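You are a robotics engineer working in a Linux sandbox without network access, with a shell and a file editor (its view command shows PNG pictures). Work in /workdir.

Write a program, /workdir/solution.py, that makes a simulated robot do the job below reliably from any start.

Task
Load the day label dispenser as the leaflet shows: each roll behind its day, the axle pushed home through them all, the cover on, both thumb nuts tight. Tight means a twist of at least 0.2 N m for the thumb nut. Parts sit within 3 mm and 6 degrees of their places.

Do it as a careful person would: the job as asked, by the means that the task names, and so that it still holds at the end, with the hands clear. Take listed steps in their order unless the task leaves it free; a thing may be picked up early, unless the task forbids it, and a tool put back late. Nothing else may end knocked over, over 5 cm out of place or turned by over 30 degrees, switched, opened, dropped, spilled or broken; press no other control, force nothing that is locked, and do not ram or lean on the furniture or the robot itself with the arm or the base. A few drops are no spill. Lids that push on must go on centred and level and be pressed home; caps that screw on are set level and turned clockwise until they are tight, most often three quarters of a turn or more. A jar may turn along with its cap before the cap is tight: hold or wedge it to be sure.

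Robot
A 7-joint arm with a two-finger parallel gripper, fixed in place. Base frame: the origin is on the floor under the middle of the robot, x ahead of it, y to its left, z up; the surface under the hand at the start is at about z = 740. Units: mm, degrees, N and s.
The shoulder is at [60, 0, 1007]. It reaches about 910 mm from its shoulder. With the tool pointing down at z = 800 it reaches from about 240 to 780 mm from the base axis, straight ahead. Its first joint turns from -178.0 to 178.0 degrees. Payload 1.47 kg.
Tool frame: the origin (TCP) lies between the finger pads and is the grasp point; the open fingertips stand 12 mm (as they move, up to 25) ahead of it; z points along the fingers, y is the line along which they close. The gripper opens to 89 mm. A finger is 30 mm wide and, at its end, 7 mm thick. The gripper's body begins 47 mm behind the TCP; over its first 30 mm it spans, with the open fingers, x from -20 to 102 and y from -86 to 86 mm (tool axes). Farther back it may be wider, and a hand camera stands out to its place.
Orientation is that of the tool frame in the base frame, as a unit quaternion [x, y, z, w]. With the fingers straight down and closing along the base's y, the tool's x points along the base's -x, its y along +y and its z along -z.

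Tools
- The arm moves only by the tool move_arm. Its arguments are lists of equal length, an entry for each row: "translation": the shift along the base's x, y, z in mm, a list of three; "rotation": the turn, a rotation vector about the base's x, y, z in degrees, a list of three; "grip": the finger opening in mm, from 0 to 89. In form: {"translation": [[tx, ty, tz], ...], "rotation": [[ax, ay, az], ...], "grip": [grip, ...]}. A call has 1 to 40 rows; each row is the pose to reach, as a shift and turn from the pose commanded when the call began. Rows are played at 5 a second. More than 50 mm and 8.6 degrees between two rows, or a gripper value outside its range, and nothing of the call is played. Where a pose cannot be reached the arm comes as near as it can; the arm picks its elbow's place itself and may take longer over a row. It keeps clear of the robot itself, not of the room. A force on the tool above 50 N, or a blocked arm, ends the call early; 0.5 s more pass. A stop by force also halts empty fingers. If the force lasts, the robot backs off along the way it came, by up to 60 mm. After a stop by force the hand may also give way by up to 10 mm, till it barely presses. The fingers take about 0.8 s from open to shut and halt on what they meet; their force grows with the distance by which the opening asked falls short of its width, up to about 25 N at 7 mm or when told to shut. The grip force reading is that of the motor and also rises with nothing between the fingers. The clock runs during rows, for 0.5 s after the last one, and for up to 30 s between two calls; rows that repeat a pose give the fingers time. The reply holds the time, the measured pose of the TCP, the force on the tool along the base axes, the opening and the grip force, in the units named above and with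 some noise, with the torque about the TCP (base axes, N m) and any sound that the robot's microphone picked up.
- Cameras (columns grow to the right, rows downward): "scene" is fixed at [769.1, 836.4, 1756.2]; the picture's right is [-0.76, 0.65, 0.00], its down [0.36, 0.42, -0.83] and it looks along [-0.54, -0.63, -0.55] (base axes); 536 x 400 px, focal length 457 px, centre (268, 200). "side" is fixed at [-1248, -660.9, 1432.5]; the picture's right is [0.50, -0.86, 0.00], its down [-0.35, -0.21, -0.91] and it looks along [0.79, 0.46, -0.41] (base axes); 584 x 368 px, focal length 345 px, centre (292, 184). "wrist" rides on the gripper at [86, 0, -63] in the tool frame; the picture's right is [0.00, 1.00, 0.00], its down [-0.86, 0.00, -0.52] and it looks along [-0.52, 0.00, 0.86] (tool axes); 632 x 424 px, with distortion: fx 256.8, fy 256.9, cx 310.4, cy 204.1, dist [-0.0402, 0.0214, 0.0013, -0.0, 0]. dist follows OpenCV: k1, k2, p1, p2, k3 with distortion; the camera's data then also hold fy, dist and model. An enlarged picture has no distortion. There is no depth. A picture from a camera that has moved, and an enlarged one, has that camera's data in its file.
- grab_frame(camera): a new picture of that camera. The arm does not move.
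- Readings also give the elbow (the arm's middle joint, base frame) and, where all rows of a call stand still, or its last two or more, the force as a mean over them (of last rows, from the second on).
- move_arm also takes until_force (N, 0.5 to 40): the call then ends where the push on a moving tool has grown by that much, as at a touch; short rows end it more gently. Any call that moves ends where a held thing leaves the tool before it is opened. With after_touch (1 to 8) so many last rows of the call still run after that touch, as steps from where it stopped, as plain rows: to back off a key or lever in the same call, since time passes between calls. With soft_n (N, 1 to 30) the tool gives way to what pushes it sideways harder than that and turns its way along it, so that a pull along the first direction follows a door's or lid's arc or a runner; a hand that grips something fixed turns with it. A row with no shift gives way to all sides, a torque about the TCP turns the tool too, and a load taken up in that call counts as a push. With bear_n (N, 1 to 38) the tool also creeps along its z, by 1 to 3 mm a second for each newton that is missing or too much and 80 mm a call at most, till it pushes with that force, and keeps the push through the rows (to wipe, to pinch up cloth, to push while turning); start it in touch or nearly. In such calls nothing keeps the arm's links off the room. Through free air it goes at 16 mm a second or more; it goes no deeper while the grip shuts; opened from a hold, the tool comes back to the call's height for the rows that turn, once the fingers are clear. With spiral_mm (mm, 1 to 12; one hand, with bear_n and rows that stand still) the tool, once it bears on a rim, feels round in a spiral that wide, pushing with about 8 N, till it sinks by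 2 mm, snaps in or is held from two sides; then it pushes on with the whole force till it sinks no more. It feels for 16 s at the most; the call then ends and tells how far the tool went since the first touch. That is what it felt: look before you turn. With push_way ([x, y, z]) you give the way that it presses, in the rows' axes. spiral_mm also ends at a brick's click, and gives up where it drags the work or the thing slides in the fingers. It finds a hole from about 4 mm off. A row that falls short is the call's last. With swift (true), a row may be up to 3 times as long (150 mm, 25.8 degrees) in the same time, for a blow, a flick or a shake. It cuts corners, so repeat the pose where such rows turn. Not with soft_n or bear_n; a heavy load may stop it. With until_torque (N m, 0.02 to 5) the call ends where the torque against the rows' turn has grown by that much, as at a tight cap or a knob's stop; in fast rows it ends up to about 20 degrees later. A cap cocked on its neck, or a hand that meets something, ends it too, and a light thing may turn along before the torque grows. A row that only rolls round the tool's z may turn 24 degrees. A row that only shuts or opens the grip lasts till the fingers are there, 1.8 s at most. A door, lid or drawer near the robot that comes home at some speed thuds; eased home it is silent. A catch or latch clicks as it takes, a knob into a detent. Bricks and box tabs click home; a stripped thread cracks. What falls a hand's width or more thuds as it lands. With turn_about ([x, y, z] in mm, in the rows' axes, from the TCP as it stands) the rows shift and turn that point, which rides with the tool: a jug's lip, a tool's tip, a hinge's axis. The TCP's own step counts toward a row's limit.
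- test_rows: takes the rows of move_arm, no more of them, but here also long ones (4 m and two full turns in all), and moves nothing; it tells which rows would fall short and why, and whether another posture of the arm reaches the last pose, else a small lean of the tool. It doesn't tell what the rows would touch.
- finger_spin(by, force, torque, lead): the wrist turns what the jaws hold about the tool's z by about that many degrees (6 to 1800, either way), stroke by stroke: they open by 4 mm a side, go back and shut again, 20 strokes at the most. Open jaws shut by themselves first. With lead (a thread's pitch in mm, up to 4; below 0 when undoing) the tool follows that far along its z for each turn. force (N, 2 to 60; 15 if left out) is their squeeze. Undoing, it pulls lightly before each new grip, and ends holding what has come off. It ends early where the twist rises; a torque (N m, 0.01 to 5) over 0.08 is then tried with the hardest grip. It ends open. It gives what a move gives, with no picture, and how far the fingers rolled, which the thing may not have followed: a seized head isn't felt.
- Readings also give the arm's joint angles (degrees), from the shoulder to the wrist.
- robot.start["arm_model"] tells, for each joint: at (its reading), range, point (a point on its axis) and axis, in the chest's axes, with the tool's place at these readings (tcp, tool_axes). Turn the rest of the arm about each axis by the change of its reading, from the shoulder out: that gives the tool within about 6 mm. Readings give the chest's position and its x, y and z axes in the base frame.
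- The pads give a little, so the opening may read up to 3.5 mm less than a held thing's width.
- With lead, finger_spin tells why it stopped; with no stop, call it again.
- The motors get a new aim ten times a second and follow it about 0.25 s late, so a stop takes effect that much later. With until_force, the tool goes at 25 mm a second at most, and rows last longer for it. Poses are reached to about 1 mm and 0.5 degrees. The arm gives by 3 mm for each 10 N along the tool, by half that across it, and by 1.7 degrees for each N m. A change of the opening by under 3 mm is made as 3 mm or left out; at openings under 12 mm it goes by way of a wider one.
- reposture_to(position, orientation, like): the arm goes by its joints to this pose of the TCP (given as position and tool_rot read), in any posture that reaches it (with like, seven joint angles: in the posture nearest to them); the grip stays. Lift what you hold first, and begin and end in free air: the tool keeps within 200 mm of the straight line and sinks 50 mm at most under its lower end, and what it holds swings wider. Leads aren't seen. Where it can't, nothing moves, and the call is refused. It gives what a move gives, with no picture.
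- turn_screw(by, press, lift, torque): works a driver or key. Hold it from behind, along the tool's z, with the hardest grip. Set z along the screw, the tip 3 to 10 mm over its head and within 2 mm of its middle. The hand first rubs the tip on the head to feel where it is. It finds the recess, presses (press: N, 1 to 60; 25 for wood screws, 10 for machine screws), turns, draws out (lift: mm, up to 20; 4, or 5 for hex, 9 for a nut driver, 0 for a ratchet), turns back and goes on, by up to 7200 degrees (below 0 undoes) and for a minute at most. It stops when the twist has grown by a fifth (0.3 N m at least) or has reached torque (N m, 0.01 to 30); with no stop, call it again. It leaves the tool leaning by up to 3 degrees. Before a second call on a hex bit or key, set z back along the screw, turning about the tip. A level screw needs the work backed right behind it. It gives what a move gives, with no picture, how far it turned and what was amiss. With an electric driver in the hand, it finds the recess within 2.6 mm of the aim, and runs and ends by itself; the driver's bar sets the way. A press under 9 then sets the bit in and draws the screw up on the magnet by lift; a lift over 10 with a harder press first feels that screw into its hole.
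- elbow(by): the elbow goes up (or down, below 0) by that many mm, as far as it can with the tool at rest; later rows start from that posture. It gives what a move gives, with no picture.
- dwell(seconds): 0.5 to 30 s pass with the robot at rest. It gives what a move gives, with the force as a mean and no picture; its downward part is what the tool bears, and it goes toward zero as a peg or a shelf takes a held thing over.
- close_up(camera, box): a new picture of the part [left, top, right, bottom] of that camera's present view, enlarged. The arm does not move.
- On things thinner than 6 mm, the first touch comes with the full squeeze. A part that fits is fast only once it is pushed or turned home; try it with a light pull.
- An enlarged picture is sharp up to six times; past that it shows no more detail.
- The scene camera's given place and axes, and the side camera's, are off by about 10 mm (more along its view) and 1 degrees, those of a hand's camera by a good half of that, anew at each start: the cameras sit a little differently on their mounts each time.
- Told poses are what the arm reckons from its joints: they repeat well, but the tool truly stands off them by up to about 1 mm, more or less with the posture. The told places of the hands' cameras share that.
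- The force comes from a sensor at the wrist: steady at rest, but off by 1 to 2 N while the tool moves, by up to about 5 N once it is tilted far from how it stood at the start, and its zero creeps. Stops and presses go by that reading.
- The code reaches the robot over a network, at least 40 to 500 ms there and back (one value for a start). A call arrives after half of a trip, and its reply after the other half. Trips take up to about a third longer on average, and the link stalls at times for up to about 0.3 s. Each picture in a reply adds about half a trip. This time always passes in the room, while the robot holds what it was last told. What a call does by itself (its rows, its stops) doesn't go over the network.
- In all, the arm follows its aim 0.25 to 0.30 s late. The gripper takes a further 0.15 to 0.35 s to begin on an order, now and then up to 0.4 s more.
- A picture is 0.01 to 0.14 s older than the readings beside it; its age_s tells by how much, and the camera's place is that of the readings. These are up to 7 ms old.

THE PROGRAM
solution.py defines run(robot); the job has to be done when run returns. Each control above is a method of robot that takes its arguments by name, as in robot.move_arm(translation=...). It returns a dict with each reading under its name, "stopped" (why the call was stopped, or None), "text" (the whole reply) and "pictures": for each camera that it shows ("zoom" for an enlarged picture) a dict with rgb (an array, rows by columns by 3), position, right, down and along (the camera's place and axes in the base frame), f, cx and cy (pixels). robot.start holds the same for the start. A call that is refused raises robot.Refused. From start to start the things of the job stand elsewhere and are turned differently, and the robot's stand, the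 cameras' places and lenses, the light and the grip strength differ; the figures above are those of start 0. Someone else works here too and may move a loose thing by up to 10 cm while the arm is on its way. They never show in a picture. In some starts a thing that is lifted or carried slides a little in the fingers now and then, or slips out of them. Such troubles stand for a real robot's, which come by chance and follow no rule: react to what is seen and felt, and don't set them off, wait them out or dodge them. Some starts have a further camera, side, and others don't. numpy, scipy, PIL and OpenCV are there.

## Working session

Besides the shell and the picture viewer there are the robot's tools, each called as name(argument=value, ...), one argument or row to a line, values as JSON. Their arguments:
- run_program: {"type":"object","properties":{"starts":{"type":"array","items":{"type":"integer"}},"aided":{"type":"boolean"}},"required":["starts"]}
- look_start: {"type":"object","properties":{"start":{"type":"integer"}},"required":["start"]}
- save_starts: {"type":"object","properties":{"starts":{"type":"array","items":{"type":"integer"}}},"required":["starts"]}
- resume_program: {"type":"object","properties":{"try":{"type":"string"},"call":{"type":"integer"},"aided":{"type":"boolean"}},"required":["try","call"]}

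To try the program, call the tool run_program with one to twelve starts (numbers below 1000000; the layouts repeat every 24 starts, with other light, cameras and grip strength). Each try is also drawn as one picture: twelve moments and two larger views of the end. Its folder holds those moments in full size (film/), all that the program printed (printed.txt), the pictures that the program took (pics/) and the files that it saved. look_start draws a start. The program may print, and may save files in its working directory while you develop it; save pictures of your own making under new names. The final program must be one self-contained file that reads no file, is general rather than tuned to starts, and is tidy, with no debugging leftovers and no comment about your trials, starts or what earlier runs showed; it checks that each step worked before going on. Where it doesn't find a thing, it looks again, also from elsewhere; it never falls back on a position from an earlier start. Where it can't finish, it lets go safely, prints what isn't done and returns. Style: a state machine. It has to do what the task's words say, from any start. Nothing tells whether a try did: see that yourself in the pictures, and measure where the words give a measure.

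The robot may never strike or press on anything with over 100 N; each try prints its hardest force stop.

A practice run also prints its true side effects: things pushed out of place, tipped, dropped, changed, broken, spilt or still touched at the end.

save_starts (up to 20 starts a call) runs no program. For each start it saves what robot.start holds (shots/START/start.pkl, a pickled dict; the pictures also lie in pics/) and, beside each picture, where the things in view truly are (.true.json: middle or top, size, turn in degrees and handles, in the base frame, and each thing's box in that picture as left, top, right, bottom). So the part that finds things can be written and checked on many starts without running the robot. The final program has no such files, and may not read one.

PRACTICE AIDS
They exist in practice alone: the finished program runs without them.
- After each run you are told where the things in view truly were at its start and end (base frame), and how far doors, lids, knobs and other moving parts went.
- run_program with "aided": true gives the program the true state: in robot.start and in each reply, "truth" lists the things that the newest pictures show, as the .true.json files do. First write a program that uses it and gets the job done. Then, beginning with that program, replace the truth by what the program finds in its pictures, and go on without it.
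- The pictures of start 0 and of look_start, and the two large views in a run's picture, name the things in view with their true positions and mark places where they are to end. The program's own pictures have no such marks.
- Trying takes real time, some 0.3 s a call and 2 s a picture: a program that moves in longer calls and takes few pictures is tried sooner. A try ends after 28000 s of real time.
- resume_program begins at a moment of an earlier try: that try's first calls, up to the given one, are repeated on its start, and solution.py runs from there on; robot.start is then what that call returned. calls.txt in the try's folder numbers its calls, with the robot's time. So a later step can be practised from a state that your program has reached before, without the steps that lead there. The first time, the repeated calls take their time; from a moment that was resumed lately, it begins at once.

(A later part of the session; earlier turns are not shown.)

```bash
cd /workdir; cat src/d_parts.py; cat src/d_spot.py
```

```text
def lathe(*rings):
    """Points on circles about the first axis, each given as (place along it, radius)."""
    a = np.linspace(0.0, 2 * np.pi, 60, endpoint=False)
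    return np.vstack([np.column_stack([np.full(len(a), x), r * np.cos(a), r * np.sin(a)]) for x, r in rings])


class Solid:
    """A convex piece of a part: a body of revolution about the first axis, or a box."""

    def __init__(self, points):
        self.points = points
        self.round = len(points) > 8
        low, high = points.min(0), points.max(0)
        self.middle, self.half = (low + high) / 2, (high - low) / 2
        along = np.linspace(low[0], high[0], int(self.half[0] / 4.0) + 2)
        self.skin = lathe(*[(x, self.half[1]) for x in along])[::5] if self.round else skin(*zip(low, high), 10.0)

    def distance(self, points):
        x, y, z = np.moveaxis(np.abs(points - self.middle), -1, 0)
        return outside([k - half for k, half in zip((x, np.hypot(y, z)) if self.round else (x, y, z), self.half)])

    def outline(self, eye, gap):
        """Points along its outline as seen from the eye, and the outline's direction at each."""
        rays = unit(self.points - eye)
        facing = axis_frame(eye, rays.mean(0)).into(self.points)
        flat = (facing[:, 1:] / np.maximum(facing[:, :1], 1.0) * 1000.0).astype(np.float32)
        order = cv2.convexHull(flat, clockwise=False, returnPoints=False).ravel()
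        loop = self.points[np.append(order, order[0])]
        run = np.append(0.0, np.cumsum(np.linalg.norm(np.diff(loop, axis=0), axis=1)))
        places = np.arange(gap / 2, run[-1], gap)
        piece = np.searchsorted(run, places) - 1
        along = unit(np.diff(loop, axis=0))[piece]
        return loop[piece] + along * (places - run[piece])[:, None], along


SHAPES = {
    'roll': [Solid(lathe(*[(s * (ROLL_HALF - k), ROLL_R - 0.7 + k) for s in (-1, 1) for k in (0.0, 0.7)]))],
    'axle': [Solid(lathe((-AXLE_HALF, KNOB_R - 2.2), (2.2 - AXLE_HALF, KNOB_R), (KNOB_LENGTH - AXLE_HALF, KNOB_R))),
             Solid(lathe((KNOB_LENGTH - AXLE_HALF, ROD_R), (AXLE_HALF - 5.0, ROD_R), (AXLE_HALF, 3.0)))],
    'cover': [Solid(corners((-1, 1), (-1, 1), (-1, 0.5)) * COVER_HALF)],
    'nut': [Solid(lathe((-NUT_HALF, 7.0), (-2.5, NUT_R), (NUT_HALF, NUT_R)))],
}


class Part:
    """A loose part and its pose in the dispenser's frame, as far as that is known."""

    def __init__(self, kind, name, seat=None):
        self.kind, self.name, self.seat = kind, name, seat
        self.pose = None
        self.lost_at = None     # where it was last known to be
        self.missed_at = []     # where it seemed to be from afar, but was not from close by
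        self.bad_grips = []
        self.done = False

    def __str__(self):
        return self.kind if self.name == self.kind else '%s %s' % (self.name, self.kind)

    def lose(self):
        """Gives up its pose, keeping only where to begin the search."""
        if self.pose is not None:
            self.lost_at, self.pose = self.pose.origin, None

    @property
    def solids(self):
        return SHAPES[self.kind]

    @property
    def points(self):
        return np.vstack([solid.points for solid in self.solids])

    @property
    def skin(self):
        """Points all over it, a few mm apart."""
        return np.vstack([solid.skin for solid in self.solids])

    def distance(self, points, pose=None):
        inside = (pose or self.pose).into(points)
        return np.min([solid.distance(inside) for solid in self.solids], axis=0)

    def focus(self, pose):
        """The point by which it is looked at: its middle, or that of the axle's knob."""
        return pose.out(self.solids[0].middle if self.kind == 'axle' else np.zeros(3))

    def around(self, pose, margin):
        """The corners of a box around the part at this pose; of the axle, around its knob's end."""
        if self.kind == 'axle':
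            return pose.out(corners((-AXLE_HALF - margin, -50.0), (-20.0 - margin, 20.0 + margin), (0.0,)))
        return pose.out(corners(*zip(self.points.min(0) - margin, self.points.max(0) + margin)))

    def resting_height(self, pose):
        """How high its middle is if it lies like this on whatever is under it."""
        return ground_under(pose.origin) + pose.origin[2] - pose.out(self.points)[:, 2].min()

    def turn_onto(self, pose, goal):
        """The least turn, as a rotation vector, that makes the part at `pose` lie as at `goal`."""
        if self.kind == 'cover':
            return min((turn_between(pose.axes, goal.spun(angle * EZ).axes) for angle in (0, 180)), key=np.linalg.norm)
        axis, aim = pose.axes[:, 0], goal.axes[:, 0]
        aim = -aim if self.kind == 'roll' and axis @ aim < 0 else aim
        across = np.cross(axis, aim)
        size = np.linalg.norm(across)
        return across / max(size, 1e-9) * np.degrees(np.arctan2(size, axis @ aim))

    def lies_at(self, pose, goal, distance=3.0, angle=6.0):
        return (np.linalg.norm(pose.origin - goal.origin) < distance
                and np.linalg.norm(self.turn_onto(pose, goal)) < angle)

    def likeness(self, view):
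        """How much each pixel looks like this part; it falls by about one across its outline."""
        if self.kind == 'cover':
            gleam = ramp(view.rgb.min(2).astype(np.float32), 232.0, 248.0) * ramp(view.val, 1.04, 1.12)
            return np.maximum(view.hued(213, 25) * ramp(view.sat, 0.03, 0.17) * ramp(view.val, 0.4, 0.6), gleam)
        if self.kind in ('nut', 'axle'):
            return -0.6 * np.log(view.val + 0.1)
        if self.name == 'black':
            red, green, blue = cv2.split(view.colour)
            tinge = np.maximum(np.abs(green - red), np.abs(blue - green) - 0.03) / (view.val + 0.08)
            image = (ramp(view.val, 0.75, 0.4) + ramp(view.val, 0.35, 0.1)) / 2.0 * ramp(tinge, 0.2, 0.06)
        else:
            image = view.hued(*ROLL_HUES[self.name]) * ramp(view.sat, *((0.3, 0.55) if self.name == 'blue' else (0.1, 0.35)))
        own_label = corners((-14.5, 14.5), (LABEL_V - 10.7, LABEL_V + 10.7), (LABEL_Z,)) + self.seat.origin * EX
        return np.where(view.outline(own_label), np.nan, image)


ROLL_HUES = dict(HUES, brown=(23, 10))


def disc(pixels):
    return cv2.getStructuringElement(cv2.MORPH_ELLIPSE, (int(min(pixels, 120.0)) | 1,) * 2)


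def tray_colour(view):
    return view.hued(188, 22) * ramp(view.sat, 0.08, 0.34)


def hidden(points, eye, obstacles, skip=0.0):
    """Which points have an obstacle between them and the eye, farther off than `skip`."""
    way = eye - points
    steps = np.arange(skip + 1.0, 150.0, 4.0)[:, None, None]
    along = points + np.minimum(steps, np.linalg.norm(way, axis=1)[:, None]) * unit(way)
    return np.any([(distance(along) < 0.8).any(0) for distance in obstacles], axis=0) if obstacles else np.zeros(len(points), bool)


def sharp_steps(profiles):
    """Profiles that fall at each sharp step of the given ones, up or down, and ignore soft shading."""
    slope = np.nan_to_num(np.diff(profiles, prepend=profiles[:, :1]))
    slope = gaussian_filter1d(slope, 1.5) - gaussian_filter1d(slope, 6.0)
    return 0.0 * profiles - 2.0 * np.cumsum(np.abs(slope), axis=1)


def visible_outline(view, image, part, pose, obstacles):
    """The points of a part's outline that a view shows, their pixels and their outward normals in pixels to the mm."""
    eye = pose.into(view.camera.origin)
    points, along = [], []
    for solid in part.solids:
        p, t = solid.outline(eye, max(1.5, solid.half.max() / 50.0))
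        alone = ~hidden(p, eye, [other.distance for other in part.solids if other is not solid])
        points.append(p[alone])
        along.append(t[alone])
    points, along = np.vstack(points), np.vstack(along)
    places = pose.out(points)
    pixels, depth = view.project(places), view.camera.into(places)[:, 2:]
    keep = np.isfinite(view.sample(image, pixels[None])[0]) & (depth[:, 0] > 20.0)
    keep[keep] = ~hidden(places[keep], view.camera.origin, obstacles, 3.0)
    normals = unit(view.project(pose.out(points + 0.2 * along))[keep] - pixels[keep])[:, ::-1] * [1, -1]
    return points[keep], pixels[keep], normals * view.f / depth[keep]


class Outline:
    """The visible outline of a part at a pose in some views, and how their images fall across it within `reach` mm."""

    def __init__(self, views, images, part, pose, reach, obstacles):
        seen = [(view, image, *visible_outline(view, image, part, pose, obstacles)) for view, image in zip(views, images)]
        seen = [entry for entry in seen if len(entry[2]) >= 12]
        if not seen:
            raise Trouble('too little of the %s is in view' % part)
        self.views, images, self.points, pixels, normals = zip(*seen)
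        self.pixels, scale = np.vstack(pixels), np.linalg.norm(np.vstack(normals), axis=1, keepdims=True)
        self.across = np.vstack(normals) / scale ** 2
        span = max(min(0.15 * reach, 0.8), 1.5 / np.median(scale))
        self.offsets = np.arange(-reach - span, reach + 1.1 * span, span / 4.0)
        profiles, sides = [], []
        for number, (view, image, points, pixels, normals) in enumerate(seen):
            profiles.append(view.sample(image, pixels[:, None] + self.offsets[:, None] * normals[:, None]))
            lengthwise = np.diff(view.project(pose.out(points.mean(0) + [0 * EX, EX])), axis=0)[0]
            angle = np.arctan2(*normals.T) - np.arctan2(*lengthwise)
            sides.append(4 * number + np.round(angle / (np.pi / 2)).astype(int) % 4)
        self.profiles, self.side = np.vstack(profiles), np.concatenate(sides)
        self.shiny = (part.kind == 'axle') & (np.vstack(self.points)[:, 0] > KNOB_LENGTH - AXLE_HALF + 0.01)
        self.profiles[self.shiny] = sharp_steps(self.profiles[self.shiny])
        self.edge, self.fall = steps_along(-self.profiles, self.offsets, 4)
        self.weight = 1.0 / np.sqrt(np.bincount(self.side)[self.side])

    def shifts(self, pose):
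        """How far each point moves outward, in mm, if the part takes another pose."""
        pixels = np.vstack([view.project(pose.out(points)) for view, points in zip(self.views, self.points)])
        return ((pixels - self.pixels) * self.across).sum(1)

    def votes(self, shifts, blur):
        """For each row of shifts, how much of the shifted outline lies on edges, give or take `blur` mm."""
        gap = self.offsets[1] - self.offsets[0]
        edges = np.tanh(np.maximum(np.nan_to_num(self.profiles[:, :-8] - self.profiles[:, 8:]), 0.0) / 0.25)
        near = np.arange(-int(blur / gap), int(blur / gap) + 1) * gap / blur
        edges = grey_dilation(edges, structure=-0.8 * np.abs(near)[None], mode='constant')
        places = np.round((shifts - self.offsets[4]) / gap).astype(int)
        inside = (places >= 0) & (places < edges.shape[1])
        values = edges[np.arange(len(edges)), np.clip(places, 0, edges.shape[1] - 1)] * inside
        return values @ self.weight / self.weight.sum()


SCATTER = np.random.default_rng(0).uniform(-1.0, 1.0, (4000, 6))


def fit_outline(part, pose, views, spread, obstacles=(), axes=np.eye(3), pivot=None, sides=3):
    """Moves the part until its outline lies on the edges in the views.

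    `spread` tells how far it may be off: mm along and degrees about the `axes`.
    Gives the pose and the share of the outline found there, as a mean over its
    four sides in each view, of which so many must show.  The axle's shiny rod only adds to its knob's share.
    """
    images = [part.likeness(view) for view in views]
    pivot = part.focus(pose) if pivot is None else pivot
    pixel = 1.0 / views[0].scale_at(pivot)
    spread = np.append(spread, 0.1 + 0.6 * pixel)       # the last unknown is how much blur swells the outline

    def placed(x):
        spin = turn(axes @ (x * spread)[3:6])
        return Frame(pivot + axes @ (x * spread)[:3] + spin @ (pose.origin - pivot), spin @ pose.axes)

    def gaps(x):
        return outline.shifts(placed(x)) + x[6] * spread[6] - outline.edge

    try:
        outline = Outline(views, images, part, pose, 1.3 * spread[:3].max() + 2.0, obstacles)
        slopes = np.array([outline.shifts(placed(step)) for step in np.eye(7)[:6]])
        best = np.zeros((1, 6))
        for scale in (1.0, 0.4, 0.15):
            tries = np.vstack([best, best[np.arange(len(SCATTER)) % len(best)] + scale * SCATTER])
            votes = outline.votes(tries @ slopes, 0.3 + 0.3 * scale * spread[:3].max()) - 0.02 * (tries ** 2).sum(1)
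            best = tries[np.argsort(-votes)[:10]]
        x = np.append(best[0], 0.0)
        for reach in (2.0, 1.2, 1.0):
            reach = max(reach, 2.0 * pixel)
            outline = Outline(views, images, part, placed(x), reach, obstacles)
            weight = ramp(outline.fall, 0.03, 0.3) * outline.weight
            for _ in range(3):
                root = np.sqrt(weight / (1.0 + (gaps(x) / (0.1 + 0.2 * reach)) ** 2)) / 0.5
                x = least_squares(lambda x: np.append(root * gaps(x), 2.0 * x), x, max_nfev=3).x
    except Trouble:
        return pose, 0.0
    found = (outline.fall > 0.08) & (np.abs(gaps(x)) < max(0.8, 1.2 * pixel))
    dull = [~outline.shiny & (outline.side == k) for k in range(4 * len(views))]
    shares = [found[side].mean() for side in dull if side.sum() >= 4]
    return placed(x), float(np.sum(shares) / max(len(shares), sides) + 0.7 * found[outline.shiny].sum() / max(outline.shiny.sum(), 30))


def spread_axes(count):
    """So many directions, spread evenly over the upper half of a sphere."""
    z = (np.arange(count) + 0.5) / count
    return [np.sqrt(1.0 - h * h) * level(137.508 * k) + h * EZ for k, h in enumerate(z)]


def match_silhouettes(part, place, views):
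    """Tries all axes and all places nearby: the pose in which a round part stands out best in all views."""
    images = [part.likeness(view) for view in views]
    images = [np.nan_to_num(np.where(view.free, image, np.nan), nan=np.nanmedian(image)) for view, image in zip(views, images)]
    for reach, gap, count in ((51.0, 3.0, 50), (12.0, 1.0, 200)):
        steps = np.arange(-reach, reach + 0.1, gap)
        places = place + np.stack(np.meshgrid(steps, steps, steps), -1).reshape(-1, 3)
        shrunk = [(view, 1.0 / view.scale_at(place)) for view in views]
        smalls = [cv2.resize(image.astype(np.float32), None, fx=k, fy=k, interpolation=cv2.INTER_AREA)
                  for image, (_, k) in zip(images, shrunk)]
        cells = [np.clip((view.project(places) + 0.5) * k, 0, np.array(small.shape[::-1]) - 1).astype(int).T
                 for small, (view, k) in zip(smalls, shrunk)]
        best, band = (-np.inf, None), disc(5.0 + 2.0 * gap)
        for axis in spread_axes(count):
            total = 0.0
            for small, (view, k), (cols, rows) in zip(smalls, shrunk, cells):
                points = (view.project(axis_frame(place, axis).out(part.points)) - view.project(place)) * k + 40.0
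                shape = cv2.fillConvexPoly(np.zeros((81, 81), np.float32), cv2.convexHull(np.round(points * 4).astype(np.int32)), 1, shift=2)
                inner, outer = shape - cv2.erode(shape, band), cv2.dilate(shape, band) - shape
                total = total + cv2.filter2D(small, -1, inner / inner.sum() - outer / outer.sum(), borderType=cv2.BORDER_REPLICATE)[rows, cols]
            best = max(best, (total.max(), axis_frame(places[total.argmax()], axis)), key=lambda match: match[0])
        place = best[1].origin
    return best[1]


def collar_evidence(pose, views):
    """Above zero if the views show a nut's bright collar where this pose has it, below if they show none there."""
    evidence = 0.0
    for view in views:
        facing = -unit(pose.into(view.camera.origin))[0]
        collar, shoulder = (np.nan_to_num(view.sample(view.val, view.project(pose.out(lathe(circle)))[None])) + 0.03
                            for circle in ((-NUT_HALF, 5.0), (-2.5, 11.0)))
        evidence += max(facing - 0.2, 0.0) * np.log(np.percentile(collar, 40) / np.percentile(shoulder, 40) / 1.6)
    return evidence


def fit_anyhow(part, guess, views, obstacles):
    """Fits a part that lies near the guess in any way: its pose and the share of its outline found."""
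    def fit(pose, spread):
        return fit_outline(part, pose, views, spread, obstacles, pose.axes, sides=2 * len(views) + 1)

    if part.kind == 'axle':
        fits = [fit(guess.moved(height * EZ), (12, 12, 8, 0.01, 6, 4)) for height in (0.0, 8.0, 16.0)]
        return fit(max(fits, key=lambda fit: fit[1])[0], (3, 3, 3, 0.01, 2, 2))
    if part.kind == 'cover':
        fits = [fit(guess.moved(0.25 * abs(tilt) * EZ).spun(tilt * EX), (10, 12, 12, 12, 8, 3)) for tilt in (0, 20, -20, 40, -40)]
        return fit(max(fits, key=lambda fit: fit[1])[0], (3, 3, 3, 5, 2, 1))
    pose = match_silhouettes(part, guess.origin + 10.0 * EZ, views)
    poses = [pose] if part.kind == 'roll' else [pose, pose.moved(5.5 * pose.axes[:, 0]).spun(180.0 * EZ)]
    return max((fit(pose, (4, 3, 3, 0.01, 12, 12)) for pose in poses), key=lambda fit: fit[1] + 0.3 * collar_evidence(fit[0], views))


def work_area(view):
    """The pixels that look steeply enough at the table around the dispenser, less its day strip."""
    rows, cols = np.indices(view.free.shape)
    pixels = np.dstack([cols, rows])
    u, v, _ = view.on_level(pixels, 0.0).transpose(2, 0, 1)
    strip = view.outline(corners((-112, 112), (LABEL_V - 12, LABEL_V + 12), (LABEL_Z,)))
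    return view.free & ~strip & (view.rays(pixels)[..., 2] < -0.6) & (u > -560) & (u < 325) & (v > -250) & (v < 430)


def patches(view, mask, smallest):
    """The convex outlines of a mask's patches, without lines and specks under `smallest` mm."""
    scale = view.f / view.camera.origin[2]
    mask = cv2.morphologyEx(mask.astype(np.uint8), cv2.MORPH_CLOSE, disc(5.0 * scale))
    outlines, _ = cv2.findContours(mask, cv2.RETR_EXTERNAL, cv2.CHAIN_APPROX_SIMPLE)
    mask = cv2.morphologyEx(cv2.drawContours(mask, outlines, -1, 1, -1), cv2.MORPH_OPEN, disc(smallest * scale))
    outlines, _ = cv2.findContours(mask, cv2.RETR_EXTERNAL, cv2.CHAIN_APPROX_SIMPLE)
    return [cv2.convexHull(outline).astype(np.float32) for outline in outlines if cv2.contourArea(outline) > 10]


def dark_patches(view, area):
    plain = area & (tray_colour(view) < 0.6)
    return [patch for limit in (0.42, 0.55, 0.68) for patch in patches(view, plain & (view.val < limit), 13.0)]


def centre_of(outline):
    m = cv2.moments(outline)
    return np.array([m['m10'], m['m01']]) / m['m00']


UPRIGHT = [EZ]
LEVEL = [level(heading) for heading in range(-80, 91, 10)]


def match_patch(view, part, points, patch, axes):
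    """The axis with which a round body at rest covers a patch best: (overlap, pose)."""
    best, middle = (0.0, None), centre_of(patch)
    on_cover = part.kind == 'nut' and ground_under(view.on_level(middle, NUT_Z)) > COVER_Z
    for axis in axes:
        pose = axis_frame(view.on_level(middle, NUT_Z if on_cover else 20.0), axis)
        height = KNOB_R if part.kind == 'axle' else part.resting_height(pose)
        pose = Frame(view.on_level(middle, height), pose.axes)
        shape = cv2.convexHull(view.project(pose.out(points)).astype(np.float32))
        shift = middle - centre_of(shape)
        shared = cv2.intersectConvexConvex(shape + shift.astype(np.float32), patch)[0]
        overlap = shared / (cv2.contourArea(shape) + cv2.contourArea(patch) - shared)
        if overlap > best[0]:
            best = (overlap, Frame(view.on_level(middle + shift, height), pose.axes))
    return best


def spot_roll(view, area, part):
    found = []
    for patch in patches(view, area & (part.likeness(view) > (0.2 if part.name == 'black' else 0.4)), 10.0):
        if part.name in ('brown', 'orange'):
            inside = cv2.fillConvexPoly(np.zeros(area.shape, np.uint8), patch.astype(np.int32), 1).astype(bool)
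            if (np.percentile(view.val[inside & (view.sat > 0.1)], 70) > 0.88) != (part.name == 'orange'):
                continue
        found += [match_patch(view, part, part.points, patch, axes) for axes in (LEVEL, UPRIGHT)]
    return [match for match in found if match[0] > 0.35]


def spot_nut(view, area, part):
    found = []
    for patch in dark_patches(view, area):
        overlap, pose = match_patch(view, part, part.points, patch, LEVEL)
        found += [match_patch(view, part, part.points, patch, UPRIGHT), (overlap - 0.1, pose)]
    return [match for match in found if match[0] > 0.5]


def spot_axle(view, area, part):
    """Looks for a knob from which a rod leads away: dark-flanked on the table, colourless on the tray."""
    found = []
    knob = part.solids[0]
    shade, teal = np.log(view.val + 0.1), tray_colour(view)
    headings = np.radians(np.arange(0.0, 360.0, 0.5))[:, None]
    along = np.arange(16.0, 240.0, 4.0)

    def lane(image, start, side):
        x, y = along * np.cos(headings) - side * np.sin(headings), along * np.sin(headings) + side * np.cos(headings)
        return view.sample(image, view.project(start + np.dstack([x, y, np.broadcast_to(-AXLE_DIP * along, x.shape)])))

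    def flank(start, side):
        darker = lane(shade, start, side * 12.0) - np.minimum(lane(shade, start, side * 3.0), lane(shade, start, side * 5.5))
        return np.maximum(darker, 0.3 * (lane(teal, start, side * 12.0) - lane(teal, start, 0.0)) - 0.06)

    for patch in dark_patches(view, area):
        overlap, pose = match_patch(view, part, knob.points - knob.middle, patch, LEVEL)
        if overlap < 0.5:
            continue
        evidence = np.minimum(flank(pose.origin, -1), flank(pose.origin, 1))
        seen = np.isfinite(evidence).mean(1) > 0.55
        score = np.where(seen, np.mean(np.nan_to_num(np.clip(evidence / 0.12, -1, 1), nan=0.4), axis=1), 0.0)
        score = np.convolve(np.tile(score, 3), np.ones(3) / 3, 'same')[len(score):-len(score)]
        axis = level(np.degrees(headings[score.argmax(), 0]))
        on_rest = view.on_level(view.project(pose.origin), AXLE_REST[2])
        if abs(on_rest[1] - AXLE_REST[1]) < 7.0 and abs(axis[1]) < 0.07 and abs(on_rest[0] - knob.middle[0] * axis[0]) < 50.0:
            middle = on_rest - knob.middle[0] * axis
        else:
            axis = unit(axis - AXLE_DIP * EZ)
            middle = pose.origin - knob.middle[0] * axis
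        found.append((score.max(), axis_frame(middle, axis)))
    return [match for match in found if match[0] > 0.3]


def spot_cover(view, area, part):
    """Looks for a bluish rectangle."""
    image = part.likeness(view) * ramp(view.sat, 0.45, 0.3)
    image[view.outline(corners((-WALL_OUT, WALL_OUT), (-30, 30), (0, 60)))] = 0.0
    image[~area] = np.nan
    res, steps = 2.0, np.arange(-400.0, 401.0, 2.0)
    inner = (2 * COVER_HALF[:2] / res).astype(int) | 1
    best = (0.0, None)
    for heading in np.arange(-90.0, 90.0, 2.0):
        frame = flat_frame(view.camera.origin * [1, 1, 0], heading)
        flat = np.nan_to_num(view.plan(image, frame, steps, steps, 16.0), nan=0.4)
        sums = [cv2.boxFilter(flat, -1, tuple(map(int, size)), normalize=False, borderType=cv2.BORDER_CONSTANT)
                for size in (inner, inner + 8)]
        score = (2 * sums[0] - sums[1]) / inner.prod()
        row, col = np.unravel_index(score.argmax(), score.shape)
        if score[row, col] > best[0]:
            best = (score[row, col], Frame(frame.out([steps[col], steps[row], 15.0]), frame.axes))
    return [best] if best[0] > 0.2 else []


def spot(view, part):
    """Where in an overview the part might be, as (score, pose), the likeliest first."""
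    finder = {'roll': spot_roll, 'axle': spot_axle, 'cover': spot_cover, 'nut': spot_nut}[part.kind]
    guesses = []
    for score, pose in sorted(finder(view, work_area(view), part), key=lambda match: -match[0]):
        if not any(part.lies_at(pose, other, 8.0, 30.0) for _, other in guesses):
            guesses.append((score, pose))
    return guesses
```

```bash
cd /workdir; cat tmp/t21.py; cat tmp/ld.py; ls runs | tail -20; ls runs/048_start75 | head -50
```

```text
exec(open('/workdir/tmp/ld.py').read())
def job_at(f):
    d=pickle.load(open(f,'rb')); J=Job.__new__(Job); J.__dict__.update(unflat(d['job'])); J.axle,J.cover=J.parts[7:9]; J.part=J.parts[d['ip']]; return J,d
def desc(J,r):
    t,l,w,s=r
    return 'w%.0f take h%.0f tilt %s leave h%.0f tilt %s stand %s'%(w,split(t.axes)[0],split(t.axes)[1][:2].round(0),split(l.axes)[0],split(l.axes)[1][:2].round(0),None if s is None else (s.origin,s.axes[:,0].round(1)))
if __name__=='__main__':
  for a in sys.argv[1:]:
    r,n=a.split(':'); r=r.replace('_','_start')
    for f in sorted(glob.glob('runs/%s/c%s.ck'%(r,'%04d'%int(n) if n else '*'))):
        J,d=job_at(f)
        if d['state']!='take': continue
        t0=time.process_time()
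        try: s=desc(J,J.plan(J.part))
        except Trouble as e: s=str(e)
        print(f[5:-3],J.part,J.part.pose.origin.round(0),s,'%.1fs'%(time.process_time()-t0))
import sys,pickle,json,glob,time,os
os.chdir('/workdir')
_src=''.join(open(f).read() for f in ['src/a_base.py','src/b_view.py','src/c_room.py']+sorted(glob.glob('src/d_*.py'))+sorted(glob.glob('src/e_*.py')))
open('/tmp/_all.py','w').write(_src)
exec(compile(_src,'/tmp/_all.py','exec'))
np.set_printoptions(precision=2,suppress=True,linewidth=170)
_tints={}
def tint_of(run):
    if run not in _tints:
        _tints[run]=None
        fs=[f for f in sorted(glob.glob(run+'/w*.pk')) if pickle.load(open(f,'rb'))['tag'] in ('survey',)]
        if not fs: fs=[f for f in sorted(glob.glob(run+'/w*.pk')) if pickle.load(open(f,'rb'))['tag'] in ('locate',)][-1:]
        if not fs: fs=[f for f in sorted(glob.glob('runs/009_start1/w*.pk')) if pickle.load(open(f,'rb'))['tag'] in ('locate',)][-1:]
        _tints[run]=load(fs[0],False).white
    return _tints[run]
def unflat(o):
    if isinstance(o, tuple) and len(o) == 3 and isinstance(o[0], str) and o[0] == 'F': return Frame(o[1], o[2])
    if isinstance(o, tuple) and len(o) == 2 and isinstance(o[0], str) and o[0] == 'P':
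        p = Part.__new__(Part); p.__dict__.update(unflat(o[1])); return p
    if isinstance(o, dict): return {k: unflat(v) for k, v in o.items()}
    if isinstance(o, list): return [unflat(v) for v in o]
    return o
def load(f,tinted=True):
    d=pickle.load(open(f,'rb'))
    rgb=cv2.imdecode(d['png'],1)[...,::-1].copy()
    o,A=d['told']
    D=Frame(*d['frame']) if d['frame'] else None
    within=WORLD if (D is None or d.get('inD') or d['tag'] in ('locate','calib')) else D
    tint=d['tint'] if 'tint' in d else tint_of(os.path.dirname(f)) if tinted else None
    v=View(dict(rgb=rgb,f=d['f'],cx=d['centre'][0]+.5,cy=d['centre'][1]+.5,position=o,right=A[:,0],down=A[:,1],along=A[:,2]),Frame(*d['tool']),d['opening'],Frame(*d['mount']),within,tint)
    v.tag=d['tag']; v.truth=d['truth']; v.D=D; v.file=f; v.mount=Frame(*d['mount']); v.extra=unflat(d.get('extra')); v.parts=unflat(d.get('parts'))
    return v
def true_of(v,name):
    return [(v.D.into(t['centre']),wrap(t['yaw']-v.D.heading),t['tilt']) for t in v.truth or [] if name in t['name']]
def views(run,tag=None):
    out=[]
    for f in sorted(glob.glob(run+'/w*.pk')):
        if tag is None or pickle.load(open(f,'rb'))['tag'].startswith(tag): out.append(load(f))
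    return out
def mont(ims,cols=3,out='tmp/a.png',w=632,h=424,names=None):
    L=[]
    for i,im in enumerate(ims):
        if hasattr(im,'rgb'): nm=im.file[5:].replace('.pk','')+' '+im.tag; im=im.rgb
        else: nm=names[i] if names else ''
        if im.dtype!=np.uint8: im=(np.clip(np.nan_to_num(im.astype(float)),0,1)*255).astype(np.uint8)
        if im.ndim==2: im=np.dstack([im]*3)
        im=np.ascontiguousarray(im[...,::-1]); c=np.zeros((h,w,3),np.uint8); s=min(w/im.shape[1],h/im.shape[0])
        if abs(s-1)>0.01: im=cv2.resize(im,None,fx=s,fy=s,interpolation=cv2.INTER_AREA if s<1 else cv2.INTER_CUBIC)
        im=im[:h,:w]; c[:im.shape[0],:im.shape[1]]=im
        cv2.putText(c,nm,(3,12),0,0.42,(255,0,255),1); L.append(c)
    while len(L)%cols: L.append(np.zeros((h,w,3),np.uint8))
    cv2.imwrite(out,np.vstack([np.hstack(L[i:i+cols]) for i in range(0,len(L),cols)]))
def draw(v,part,pose,reach=1.0,obst=(),like=False):
    L=part.likeness(v)
    im=v.rgb.copy() if not like else np.dstack([(np.clip(L/max(1,np.percentile(L,99)),0,1)*255).astype(np.uint8)]*3).copy()
    try: o=Outline([v],[L],part,pose,max(reach,2/v.scale_at(pose.origin)),obst)
    except Trouble: return im
    for p,f in zip(o.pixels,o.fall):
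        cv2.circle(im,tuple(np.round(p*8).astype(int)),9,(0,255,0) if f>0.08 else (255,0,0),-1,shift=3)
    return im
class FakeEye:
    def look(s,points=None): return s.v
def job_for(v):
    J=Job.__new__(Job); J.eye=FakeEye(); J.eye.v=v; J.parts=v.parts; J.axle,J.cover=J.parts[7:9]; J.frame=v.D
    J.part=[p for p in J.parts if p.name==v.extra['name'] and p.kind==v.extra['kind']][0] if v.extra else None
    return J
def refit(v):
    J=job_for(v); e=v.extra
    pose,q=J.measure(J.part,e['guess'],v,*e['a'],**e['k'])
    return J,pose,q
def show(files,cols=3,like=False):
    ims=[];names=[]
    for f in files:
        v=load(f); names.append(f[5:-3]+' '+v.tag)
        if v.extra:
            J,pose,q=refit(v); ims.append(draw(v,J.part,pose,1.0,FIXTURES+J.others(J.part),like)); names[-1]+=' q%.2f'%q
        else: ims.append(v.rgb)
    mont(ims,cols=min(cols,len(ims)),names=names)

def part_in(v,kind,name=None):
    return [p for p in v.parts if p.kind==kind and (name is None or p.name==name)][0]
def job0(v):
    J=Job.__new__(Job); J.parts=v.parts; J.axle,J.cover=J.parts[7:9]; J.frame=v.D; return J
042_start20
042_start3
042_start5
042_start7
043_start5
044_start5
045_start5
046_start5
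047_start7
048_start53
048_start75
048_start77
048_start79
048_start82
048_start84
048_start88
048_start89
048_start90
048_start94
048_start95
c0022.ck
c0039.ck
c0055.ck
c0071.ck
c0087.ck
c0103.ck
c0121.ck
c0137.ck
c0167.ck
c0182.ck
c0197.ck
c0213.ck
c0223.ck
c0235.ck
c0247.ck
c0330.ck
c0343.ck
calls.txt
film
film.png
log.txt
pics
printed.txt
solution.py
w0001.pk
w0004.pk
w0005.pk
w0007.pk
w0009.pk
w0011.pk
w0013.pk
w0015.pk
w0017.pk
w0019.pk
w0021.pk
w0024.pk
w0025.pk
w0026.pk
w0027.pk
w0028.pk
w0029.pk
w0030.pk
w0031.pk
w0032.pk
w0033.pk
w0034.pk
w0035.pk
w0037.pk
w0038.pk
w0041.pk
```

```bash
cd /workdir; cat src/a_base.py; cat src/c_room.py
```

```text
"""Loads the day label dispenser: seven rolls, the axle, the cover and two thumb nuts.

The day strip on the dispenser gives the dispenser's frame and calibrates the
hand camera.  That frame has its origin on the table under the middle of the
axle, u along the axle toward MON, v toward the day strip and z up.  A state
machine then looks for each part, fits it, and checks it before going on.
Units: mm, degrees, N.
"""
from collections import namedtuple
from contextlib import suppress
from functools import lru_cache
from itertools import product

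import cv2
import numpy as np
from scipy.ndimage import gaussian_filter1d, grey_dilation
from scipy.optimize import least_squares
from scipy.spatial.transform import Rotation

# The arm and its hand.
SHOULDER = np.array([60.0, 0.0, 1007.0])
ARM_SPAN = 641.0            # shoulder to wrist centre, with the elbow still a little bent
UPPER_ARM, FOREARM, WRIST_BACK, WRIST_SIDE = 298.0, 351.0, 247.0, 76.0
LENS = np.array([86.0, 0.0, -63.0])
LENS_ALONG = np.array([-0.517, 0.0, 0.856])
MOUNT_SPREAD = np.array([4.0, 4.0, 9.0, 0.6, 0.6, 0.6])     # how far the camera may sit from its told place
TABLE_NOMINAL = 740.0
OPEN = 89.0

# The dispenser, in its own frame.
DAYS = ('blue', 'yellow', 'red', 'brown', 'green', 'orange', 'black')
BAY_U = 93.0 - 31.0 * np.arange(7)
BASE_TOP = 20.0
LABEL_V, LABEL_Z, LABEL_HALF = 43.8, 20.4, (13.5, 9.7)
WALL_IN, WALL_OUT, WALL_HALF, WALL_TOP = 110.0, 123.5, 30.0, 77.5
BORE_Z = 46.0
STUD_U, STUD_TOP = 117.0, 95.5
TRAY_TOP = 4.0
EASEL_FOOT, EASEL_SLOPE = -150.0, 0.675
AXLE_REST = np.array([0.0, 101.0, 17.0])

# The loose parts.
ROLL_R, ROLL_HALF, CORE_R = 26.0, 12.5, 12.5
AXLE_HALF, ROD_R, KNOB_R, KNOB_LENGTH = 131.0, 5.0, 11.0, 20.0
AXLE_DIP = 0.023             # the slope of the axle as it lies on its knob and its tip
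COVER_HALF, COVER_Z = np.array([130.0, 28.0, 3.0]), 81.0
NUT_R, NUT_HALF, NUT_Z = 13.5, 8.0, 92.0

EX, EY, EZ = np.eye(3)


def unit(v):
    return v / np.linalg.norm(v, axis=-1, keepdims=True)


def wrap(angle):
    return (angle + 180.0) % 360.0 - 180.0


def turn(vector):
    """The matrix of a rotation vector in degrees."""
    return Rotation.from_rotvec(vector, degrees=True).as_matrix()


def turn_between(start, end):
    """The rotation vector, in degrees, that takes one orientation to another."""
    return Rotation.from_matrix(end @ start.T).as_rotvec(degrees=True)


def level(heading):
    """The horizontal unit vector with this heading."""
    return np.array([np.cos(np.radians(heading)), np.sin(np.radians(heading)), 0.0])


def heading_of(v):
    return float(np.degrees(np.arctan2(v[1], v[0])))


def attitude(heading, lean=0.0, side=0.0):
    """A tool orientation: fingers down with the camera toward `heading`, then the
    fingers swung toward that heading by `lean` and to the left of it by `side`."""
    x = level(heading)
    y = np.cross(-EZ, x)
    return turn(lean * y) @ turn(side * x) @ np.column_stack([x, y, -EZ])


def split(R):
    """An orientation as the heading of the upright tool and the tilt that follows."""
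    axis = np.cross(-EZ, R[:, 2])
    size = np.linalg.norm(axis)
    tilt = axis / max(size, 1e-9) * np.degrees(np.arctan2(size, -R[2, 2]))
    return heading_of((turn(-tilt) @ R)[:, 0]), tilt


def azimuth(p):
    return heading_of(p - SHOULDER)


def from_shoulder(p, R):
    """The way from the shoulder to the TCP in tool axes; poses may be stacked."""
    return np.moveaxis(np.einsum('...i,...ij->...j', p - SHOULDER, R), -1, 0)


def stretch(p, R):
    """How far the wrist centre is from the shoulder at this tool pose."""
    x, y, z = from_shoulder(p, R)
    return np.hypot(z - WRIST_BACK, np.hypot(x, y) - WRIST_SIDE)


def wrist_roll(p, R):
    """Roughly the last joint's angle: zero with the camera facing away from the shoulder."""
    x, y, _ = from_shoulder(p, R)
    return np.degrees(np.arctan2(y, x))


def strain(p, R):
    """A cost for poses that fold the elbow tightly or straighten the wrist, where it may flip over."""
    x, y, z = from_shoulder(p, R)
    span = stretch(p, R)
    rise = np.arccos(np.clip((FOREARM ** 2 + span ** 2 - UPPER_ARM ** 2) / (2.0 * FOREARM * span), -1.0, 1.0))
    bend = np.degrees(np.arctan2(np.hypot(x, y) - WRIST_SIDE, z - WRIST_BACK) - rise)
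    return 0.05 * np.maximum(300.0 - span, 0.0) + np.maximum(42.0 - bend, 0.0)


def in_reach(p, R, margin=0.0):
    x, y, _ = from_shoulder(p, R)
    span = stretch(p, R)
    return (span > 190.0) & (span < ARM_SPAN - margin) & (np.abs(wrist_roll(p, R)) < 155.0) & (np.hypot(x, y) > 150.0)


def lean_into_reach(p, R):
    """The orientation, tipped away from the shoulder as far as the reach demands."""
    axis = np.cross(level(azimuth(p)), EZ)
    for angle in np.arange(0.0, 70.0, 1.0):
        tipped = turn(angle * axis) @ R
        if stretch(p, tipped) <= ARM_SPAN:
            return tipped
    return R


def tip_ahead(opening):
    """How far the fingertips stand ahead of the TCP: they swing on 55 mm links."""
    return float(np.sqrt(55.0 ** 2 - (opening / 2.0 - 9.0) ** 2) - 29.9)


class Frame:
    """A rigid placement: `out` takes its coordinates to the parent's, `into` back."""

    def __init__(self, origin, axes):
        self.origin, self.axes = np.asarray(origin, float), np.asarray(axes, float)

    def out(self, points):
        return np.asarray(points, float) @ self.axes.T + self.origin

    def into(self, points):
        return (np.asarray(points, float) - self.origin) @ self.axes

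    def carry(self, inner):
        return Frame(self.out(inner.origin), self.axes @ inner.axes)

    def holding(self, other):
        return Frame(self.into(other.origin), self.axes.T @ other.axes)

    def inverse(self):
        return Frame(self.into(np.zeros(3)), self.axes.T)

    def moved(self, by):
        return Frame(self.origin + by, self.axes)

    def backed(self, distance):
        return self.moved(-distance * self.axes[:, 2])

    def spun(self, vector):
        """Turned about its own origin, by a rotation vector in its own axes."""
        return Frame(self.origin, self.axes @ turn(vector))

    @property
    def heading(self):
        return heading_of(self.axes[:, 0])


WORLD = Frame(np.zeros(3), np.eye(3))


def flat_frame(origin, heading):
    return Frame(origin, turn(heading * EZ))


def axis_frame(origin, axis):
    """The frame with this first axis whose second axis is level."""
    x = unit(np.asarray(axis, float))
    y = unit(np.cross(EZ, x)) if abs(x[2]) < 0.999 else unit(EY - x * x[1])
    return Frame(origin, np.column_stack([x, y, np.cross(x, y)]))


class Trouble(Exception):
    """A step did not work out; the state machine decides what follows."""


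class Hand:
    """The arm and gripper, driven by absolute poses."""

    def __init__(self, robot):
        self.robot = robot
        self.grip, self.stuck = OPEN, False
        self.model = robot.start['arm_model']
        self.chest = Frame(robot.start['chest position'], np.transpose(robot.start['chest axes']))
        self.note(robot.start)
        self.aim_p, self.aim_R = self.p, self.R

    def note(self, reply):
        self.reply = reply
        self.p = np.array(reply['position'], float)
        self.R = Rotation.from_quat(reply['tool_rot']).as_matrix()
        self.joints = np.array(reply['joint angles'], float)
        self.width = float(reply['grip_width'])
        self.force = np.array(reply.get('mean force', reply['force']), float)
        self.moment = np.array(reply['moment'], float)

    def resync(self, reply):
        """Takes over a reply after which the arm's aim is no longer the last row."""
        self.note(reply)
        self.aim_p, self.aim_R = self.p, self.R

    @property
    def frame(self):
        return Frame(self.p, self.R)

    @property
    def squeezing(self):
        return self.width > self.grip + 2.5

    def play(self, poses, grip=None, **options):
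        """Runs through the poses; tells whether it got to the last without a stop."""
        if grip is not None:
            self.grip = float(np.clip(grip, 0.0, OPEN))
        for first in range(0, len(poses), 40):
            part = poses[first:first + 40]
            reply = self.robot.move_arm(
                translation=[(p - self.aim_p).tolist() for p, _ in part],
                rotation=[turn_between(self.aim_R, R).tolist() for _, R in part],
                grip=[self.grip] * len(part), **options)
            if reply['stopped'] or 'out of reach' in reply['text']:
                start_p, start_R = self.aim_p, self.aim_R
                way, spin = part[-1][0] - start_p, turn_between(start_R, part[-1][1])
                self.resync(reply)
                if "row's line" in (reply['stopped'] or '') and way @ way > 0.01:
                    share = (self.p - start_p) @ way / (way @ way)
                    self.aim_p, self.aim_R = start_p + share * way, turn(share * spin) @ start_R
                return False
            self.note(reply)
            self.aim_p, self.aim_R = part[-1]
        return True

    def line(self, p=None, R=None, step=30.0, rest=0, **options):
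        """Goes straight to a pose, by `step` mm a row, and stays for `rest` rows."""
        p = self.aim_p if p is None else np.asarray(p, float)
        R = self.aim_R if R is None else R
        shift, spin = p - self.aim_p, turn_between(self.aim_R, R)
        n = int(np.ceil(max(np.linalg.norm(shift) / step, np.linalg.norm(spin) / min(7.0, step), 1)))
        parts = [(i + 1) / n for i in range(n)] + [1.0] * rest
        return self.play([(self.aim_p + k * shift, turn(k * spin) @ self.aim_R) for k in parts], **options)

    def shift(self, by, **options):
        return self.line(self.aim_p + by, **options)

    def swing(self, start, end, step, wound):
        """Poses from one to another around the shoulder; `wound` tells roughly how the wrist is rolled at both."""
        (p0, R0), (p1, R1) = start, end
        (h0, tilt0), (h1, tilt1) = split(R0), split(R1)
        a0, da = azimuth(p0), wrap(azimuth(p1) - azimuth(p0))
        roll0, roll1 = wound + wrap(np.array([h0 - a0, h1 - a0 - da]) - wound)
        r0, r1 = (np.linalg.norm((p - SHOULDER)[:2]) for p in (p0, p1))
        length = np.linalg.norm([r1 - r0, np.radians(da) * max(r0, r1), p1[2] - p0[2]])
        angle = abs(roll1 - roll0 + da) + np.linalg.norm(tilt1 - tilt0)
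        n = int(np.ceil(max(length / step, angle / 6.0, 1)))
        poses = []
        for k in np.arange(1, n) / n:
            p = SHOULDER + (r0 + k * (r1 - r0)) * level(a0 + k * da)
            p[2] = p0[2] + k * (p1[2] - p0[2])
            R = turn(tilt0 + k * (tilt1 - tilt0)) @ attitude(a0 + k * da + roll0 + k * (roll1 - roll0))
            poses.append((p, lean_into_reach(p, R)))
        return poses + [(p1, R1)]

    def route(self, p, R, height, step=40.0):
        """The way to a pose, no lower than `height` while it goes across: its rise, crossing and descent."""
        ends = [(self.aim_p, self.aim_R), (np.asarray(p, float), R)]
        above = [np.array([q[0], q[1], max(q[2], height)]) for q, _ in ends]
        stops = [ends[0]] + [(q, lean_into_reach(q, Q)) for q, (_, Q) in zip(above, ends)] + [ends[1]]
        wound, legs = -self.joints[-1] * np.array([1.0, 1.0, 0.0, 0.0]), []
        for leg, (start, end) in enumerate(zip(stops, stops[1:])):
            poses = [start]
            for q, Q in self.swing(start, end, step, wound[leg:leg + 2]):
                q0, Q0 = poses[-1]
                spin = turn_between(Q0, Q)
                n = int(np.ceil(max(np.linalg.norm(spin) / 8.0, np.linalg.norm(q - q0) / 48.0, 1)))
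                poses += [(q0 + (q - q0) * k / n, turn(spin * k / n) @ Q0) for k in range(1, n + 1)]
            legs.append(poses[1:])
        return legs

    def travel(self, legs, grip=None):
        if not self.play(sum(legs, []) + legs[-1][-1:] * 2, grip=grip):
            self.stuck = not self.reply['stopped']
            raise Trouble('the arm was stopped on its way: %s' % (self.reply['stopped'] or 'out of reach'))
        self.trim()

    def trim(self):
        """In free air: takes out what has crept in between the aim and the reading."""
        p, R = self.aim_p, self.aim_R
        if np.abs(self.p - p).max() > 1.2 or np.linalg.norm(turn_between(self.R, R)) > 0.45:
            self.aim_p, self.aim_R = self.p, self.R
            self.line(p, R, rest=1)

    def raise_elbow(self):
        self.note(self.robot.elbow(by=300.0))

    def tool_at(self, joints):
        """The tool's pose for these joint angles."""
        tool = Frame(self.model['tcp'], np.transpose(self.model['tool_axes']))
        for k in reversed(range(len(joints))):
            point, axis = np.array(self.model['point'][k]), np.array(self.model['axis'][k])
            tool = Frame(point, turn((joints[k] - self.model['at'][k]) * axis)).carry(tool.moved(-point))
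        return self.chest.carry(tool)

    @property
    def tangled(self):
        return self.stuck or abs(self.joints[2]) > 120.0 or abs(self.joints[4]) > 90.0 or self.joints[5] < -50.0

    def untangle(self):
        """Raises the arm by its joints and, high above the table, gives it its plain posture again."""
        self.stuck = False
        self.shift(max(TABLE_NOMINAL + 200.0 - self.p[2], 0.0) * EZ)
        raised = np.clip(self.joints, *(np.array(self.model['range']) + [25.0, -25.0]).T)
        raised[[1, 3]] = 15.0, 70.0
        for goal in (raised, np.array([azimuth(self.p), 15.0, 0.0, 70.0, 0.0, 80.0, 0.0])):
            hops = int(np.abs(goal - self.joints).max() / 25.0) + 1
            for joints in np.linspace(self.joints, goal, hops + 1)[1:]:
                tool = self.tool_at(joints)
                with suppress(self.robot.Refused):
                    self.resync(self.robot.reposture_to(position=tool.origin.tolist(), like=joints.tolist(),
                                                        orientation=Rotation.from_matrix(tool.axes).as_quat().tolist()))

        self.line(grip=opening, rest=3)

    def feel(self):
        """The steady force on the tool."""
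        self.line(rest=2)
        return self.force


def outside(excess):
    """The signed distance to a box, from how far a point lies beyond it along each axis."""
    return np.sqrt(sum(np.maximum(k, 0.0) ** 2 for k in excess)) + np.minimum(np.maximum.reduce(excess), 0.0)


def block(us, vs, zs):
    return lambda points: outside([np.abs(points[..., k] - (low + high) / 2) - (high - low) / 2
                                   for k, (low, high) in enumerate((us, vs, zs))])


def easel(foot):
    """The room behind the dispenser that is left to the leaflet, which leans back from v = foot."""
    def distance(points):
        u, v, z = np.moveaxis(points, -1, 0)
        return np.max([(v + EASEL_SLOPE * z - foot) / np.hypot(1.0, EASEL_SLOPE), z - 275.0, -470.0 - u], axis=0)
    return distance


FIXTURES = [block((-122.5, 122.5), (-36, 56), (0, BASE_TOP)),
            block((-WALL_IN, WALL_IN), (-22.5, 22.5), (0, 36)),
            block((WALL_IN, WALL_OUT), (-WALL_HALF, WALL_HALF), (0, WALL_TOP)),
            block((-WALL_OUT, -WALL_IN), (-WALL_HALF, WALL_HALF), (0, WALL_TOP)),
            *[block((u - 5, u + 5), (-5, 5), (0, STUD_TOP)) for u in (STUD_U, -STUD_U)],
            block((-400, -179), (-86, 65), (0, TRAY_TOP)),                       # the rolls' tray
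            *[block((-396, -183), (v - 2, v + 2), (0, 14)) for v in (-73, -30, 12, 56)],
            block((-75, 75), (-107, -91), (0, 5)),                              # the cover's rest
            *[block((u - 5, u + 5), (-136, -66), (0, 12)) for u in (-80, 80)],
            block((-75, 75), (93, 109), (0, 5)),                                # the axle's rest
            *[block((u - 6, u + 6), (89, 113), (0, 22)) for u in (-80, 80)],
            lambda points: points[..., 2] + 0.5]


def ground_under(point):
    """The height of the fitted cover, the dispenser's base, the tray or the table under a point."""
    u, v, z = point
    if z > COVER_Z and abs(u) < COVER_HALF[0] and abs(v) < COVER_HALF[1]:
        return COVER_Z + COVER_HALF[2]
    if abs(u) < WALL_IN and -36 < v < 56:
        return BASE_TOP
    return TRAY_TOP if -400 < u < -179 and -86 < v < 65 else 0.0


def skin(xs, ys, zs, gap):
    """Points over the surface of a box."""
    spans = [np.linspace(a, b, int(np.ceil(abs(b - a) / gap)) + 1) for a, b in (xs, ys, zs)]
    grid = np.stack(np.meshgrid(*spans, indexing='ij'), -1)
    inner = np.zeros(grid.shape[:3], bool)
    inner[1:-1, 1:-1, 1:-1] = True
    return grid[~inner]


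HAND_BODY = np.vstack([skin((-20, 20), (-50, 50), (-77, -47), 8), skin((-30, 30), (-52, 52), (-110, -77), 12),
                       skin((-52, 42), (-45, 45), (-150, -90), 14), skin((-45, 45), (-58, 45), (-290, -150), 22),
                       skin((24, 104), (-18, 18), (-84, -47), 8), skin((35, 80), (-8, 8), (-120, -78), 12)])


def finger_points(opening):
    tip, inner = tip_ahead(opening), opening / 2.0
    finger = [skin((-15, 15), (inner, inner + 7), (tip - 42, tip), 4)]
    for up, out in ((8, 12), (18, 14), (30, 18), (42, 23), (54, 28), (62, 37), (70, 45), (85, 42)):
        knuckle = 0.1 * (OPEN - opening) * ramp(up, 42.0, 62.0)
        finger.append(skin((-8, 8), (inner + 7, inner + out + knuckle), (tip - up, tip - up), 6))
    finger = np.vstack(finger)
    return np.vstack([finger, finger * [1, -1, 1]])


@lru_cache(maxsize=64)
def hand_points(opening):
    """Points over the gripper and wrist, in the tool frame."""
    return np.vstack([finger_points(opening), HAND_BODY])


def clearance(points, obstacles):
    """How far points of the dispenser frame stay from the obstacles."""
    return min(float(distance(points).min()) for distance in obstacles)
```

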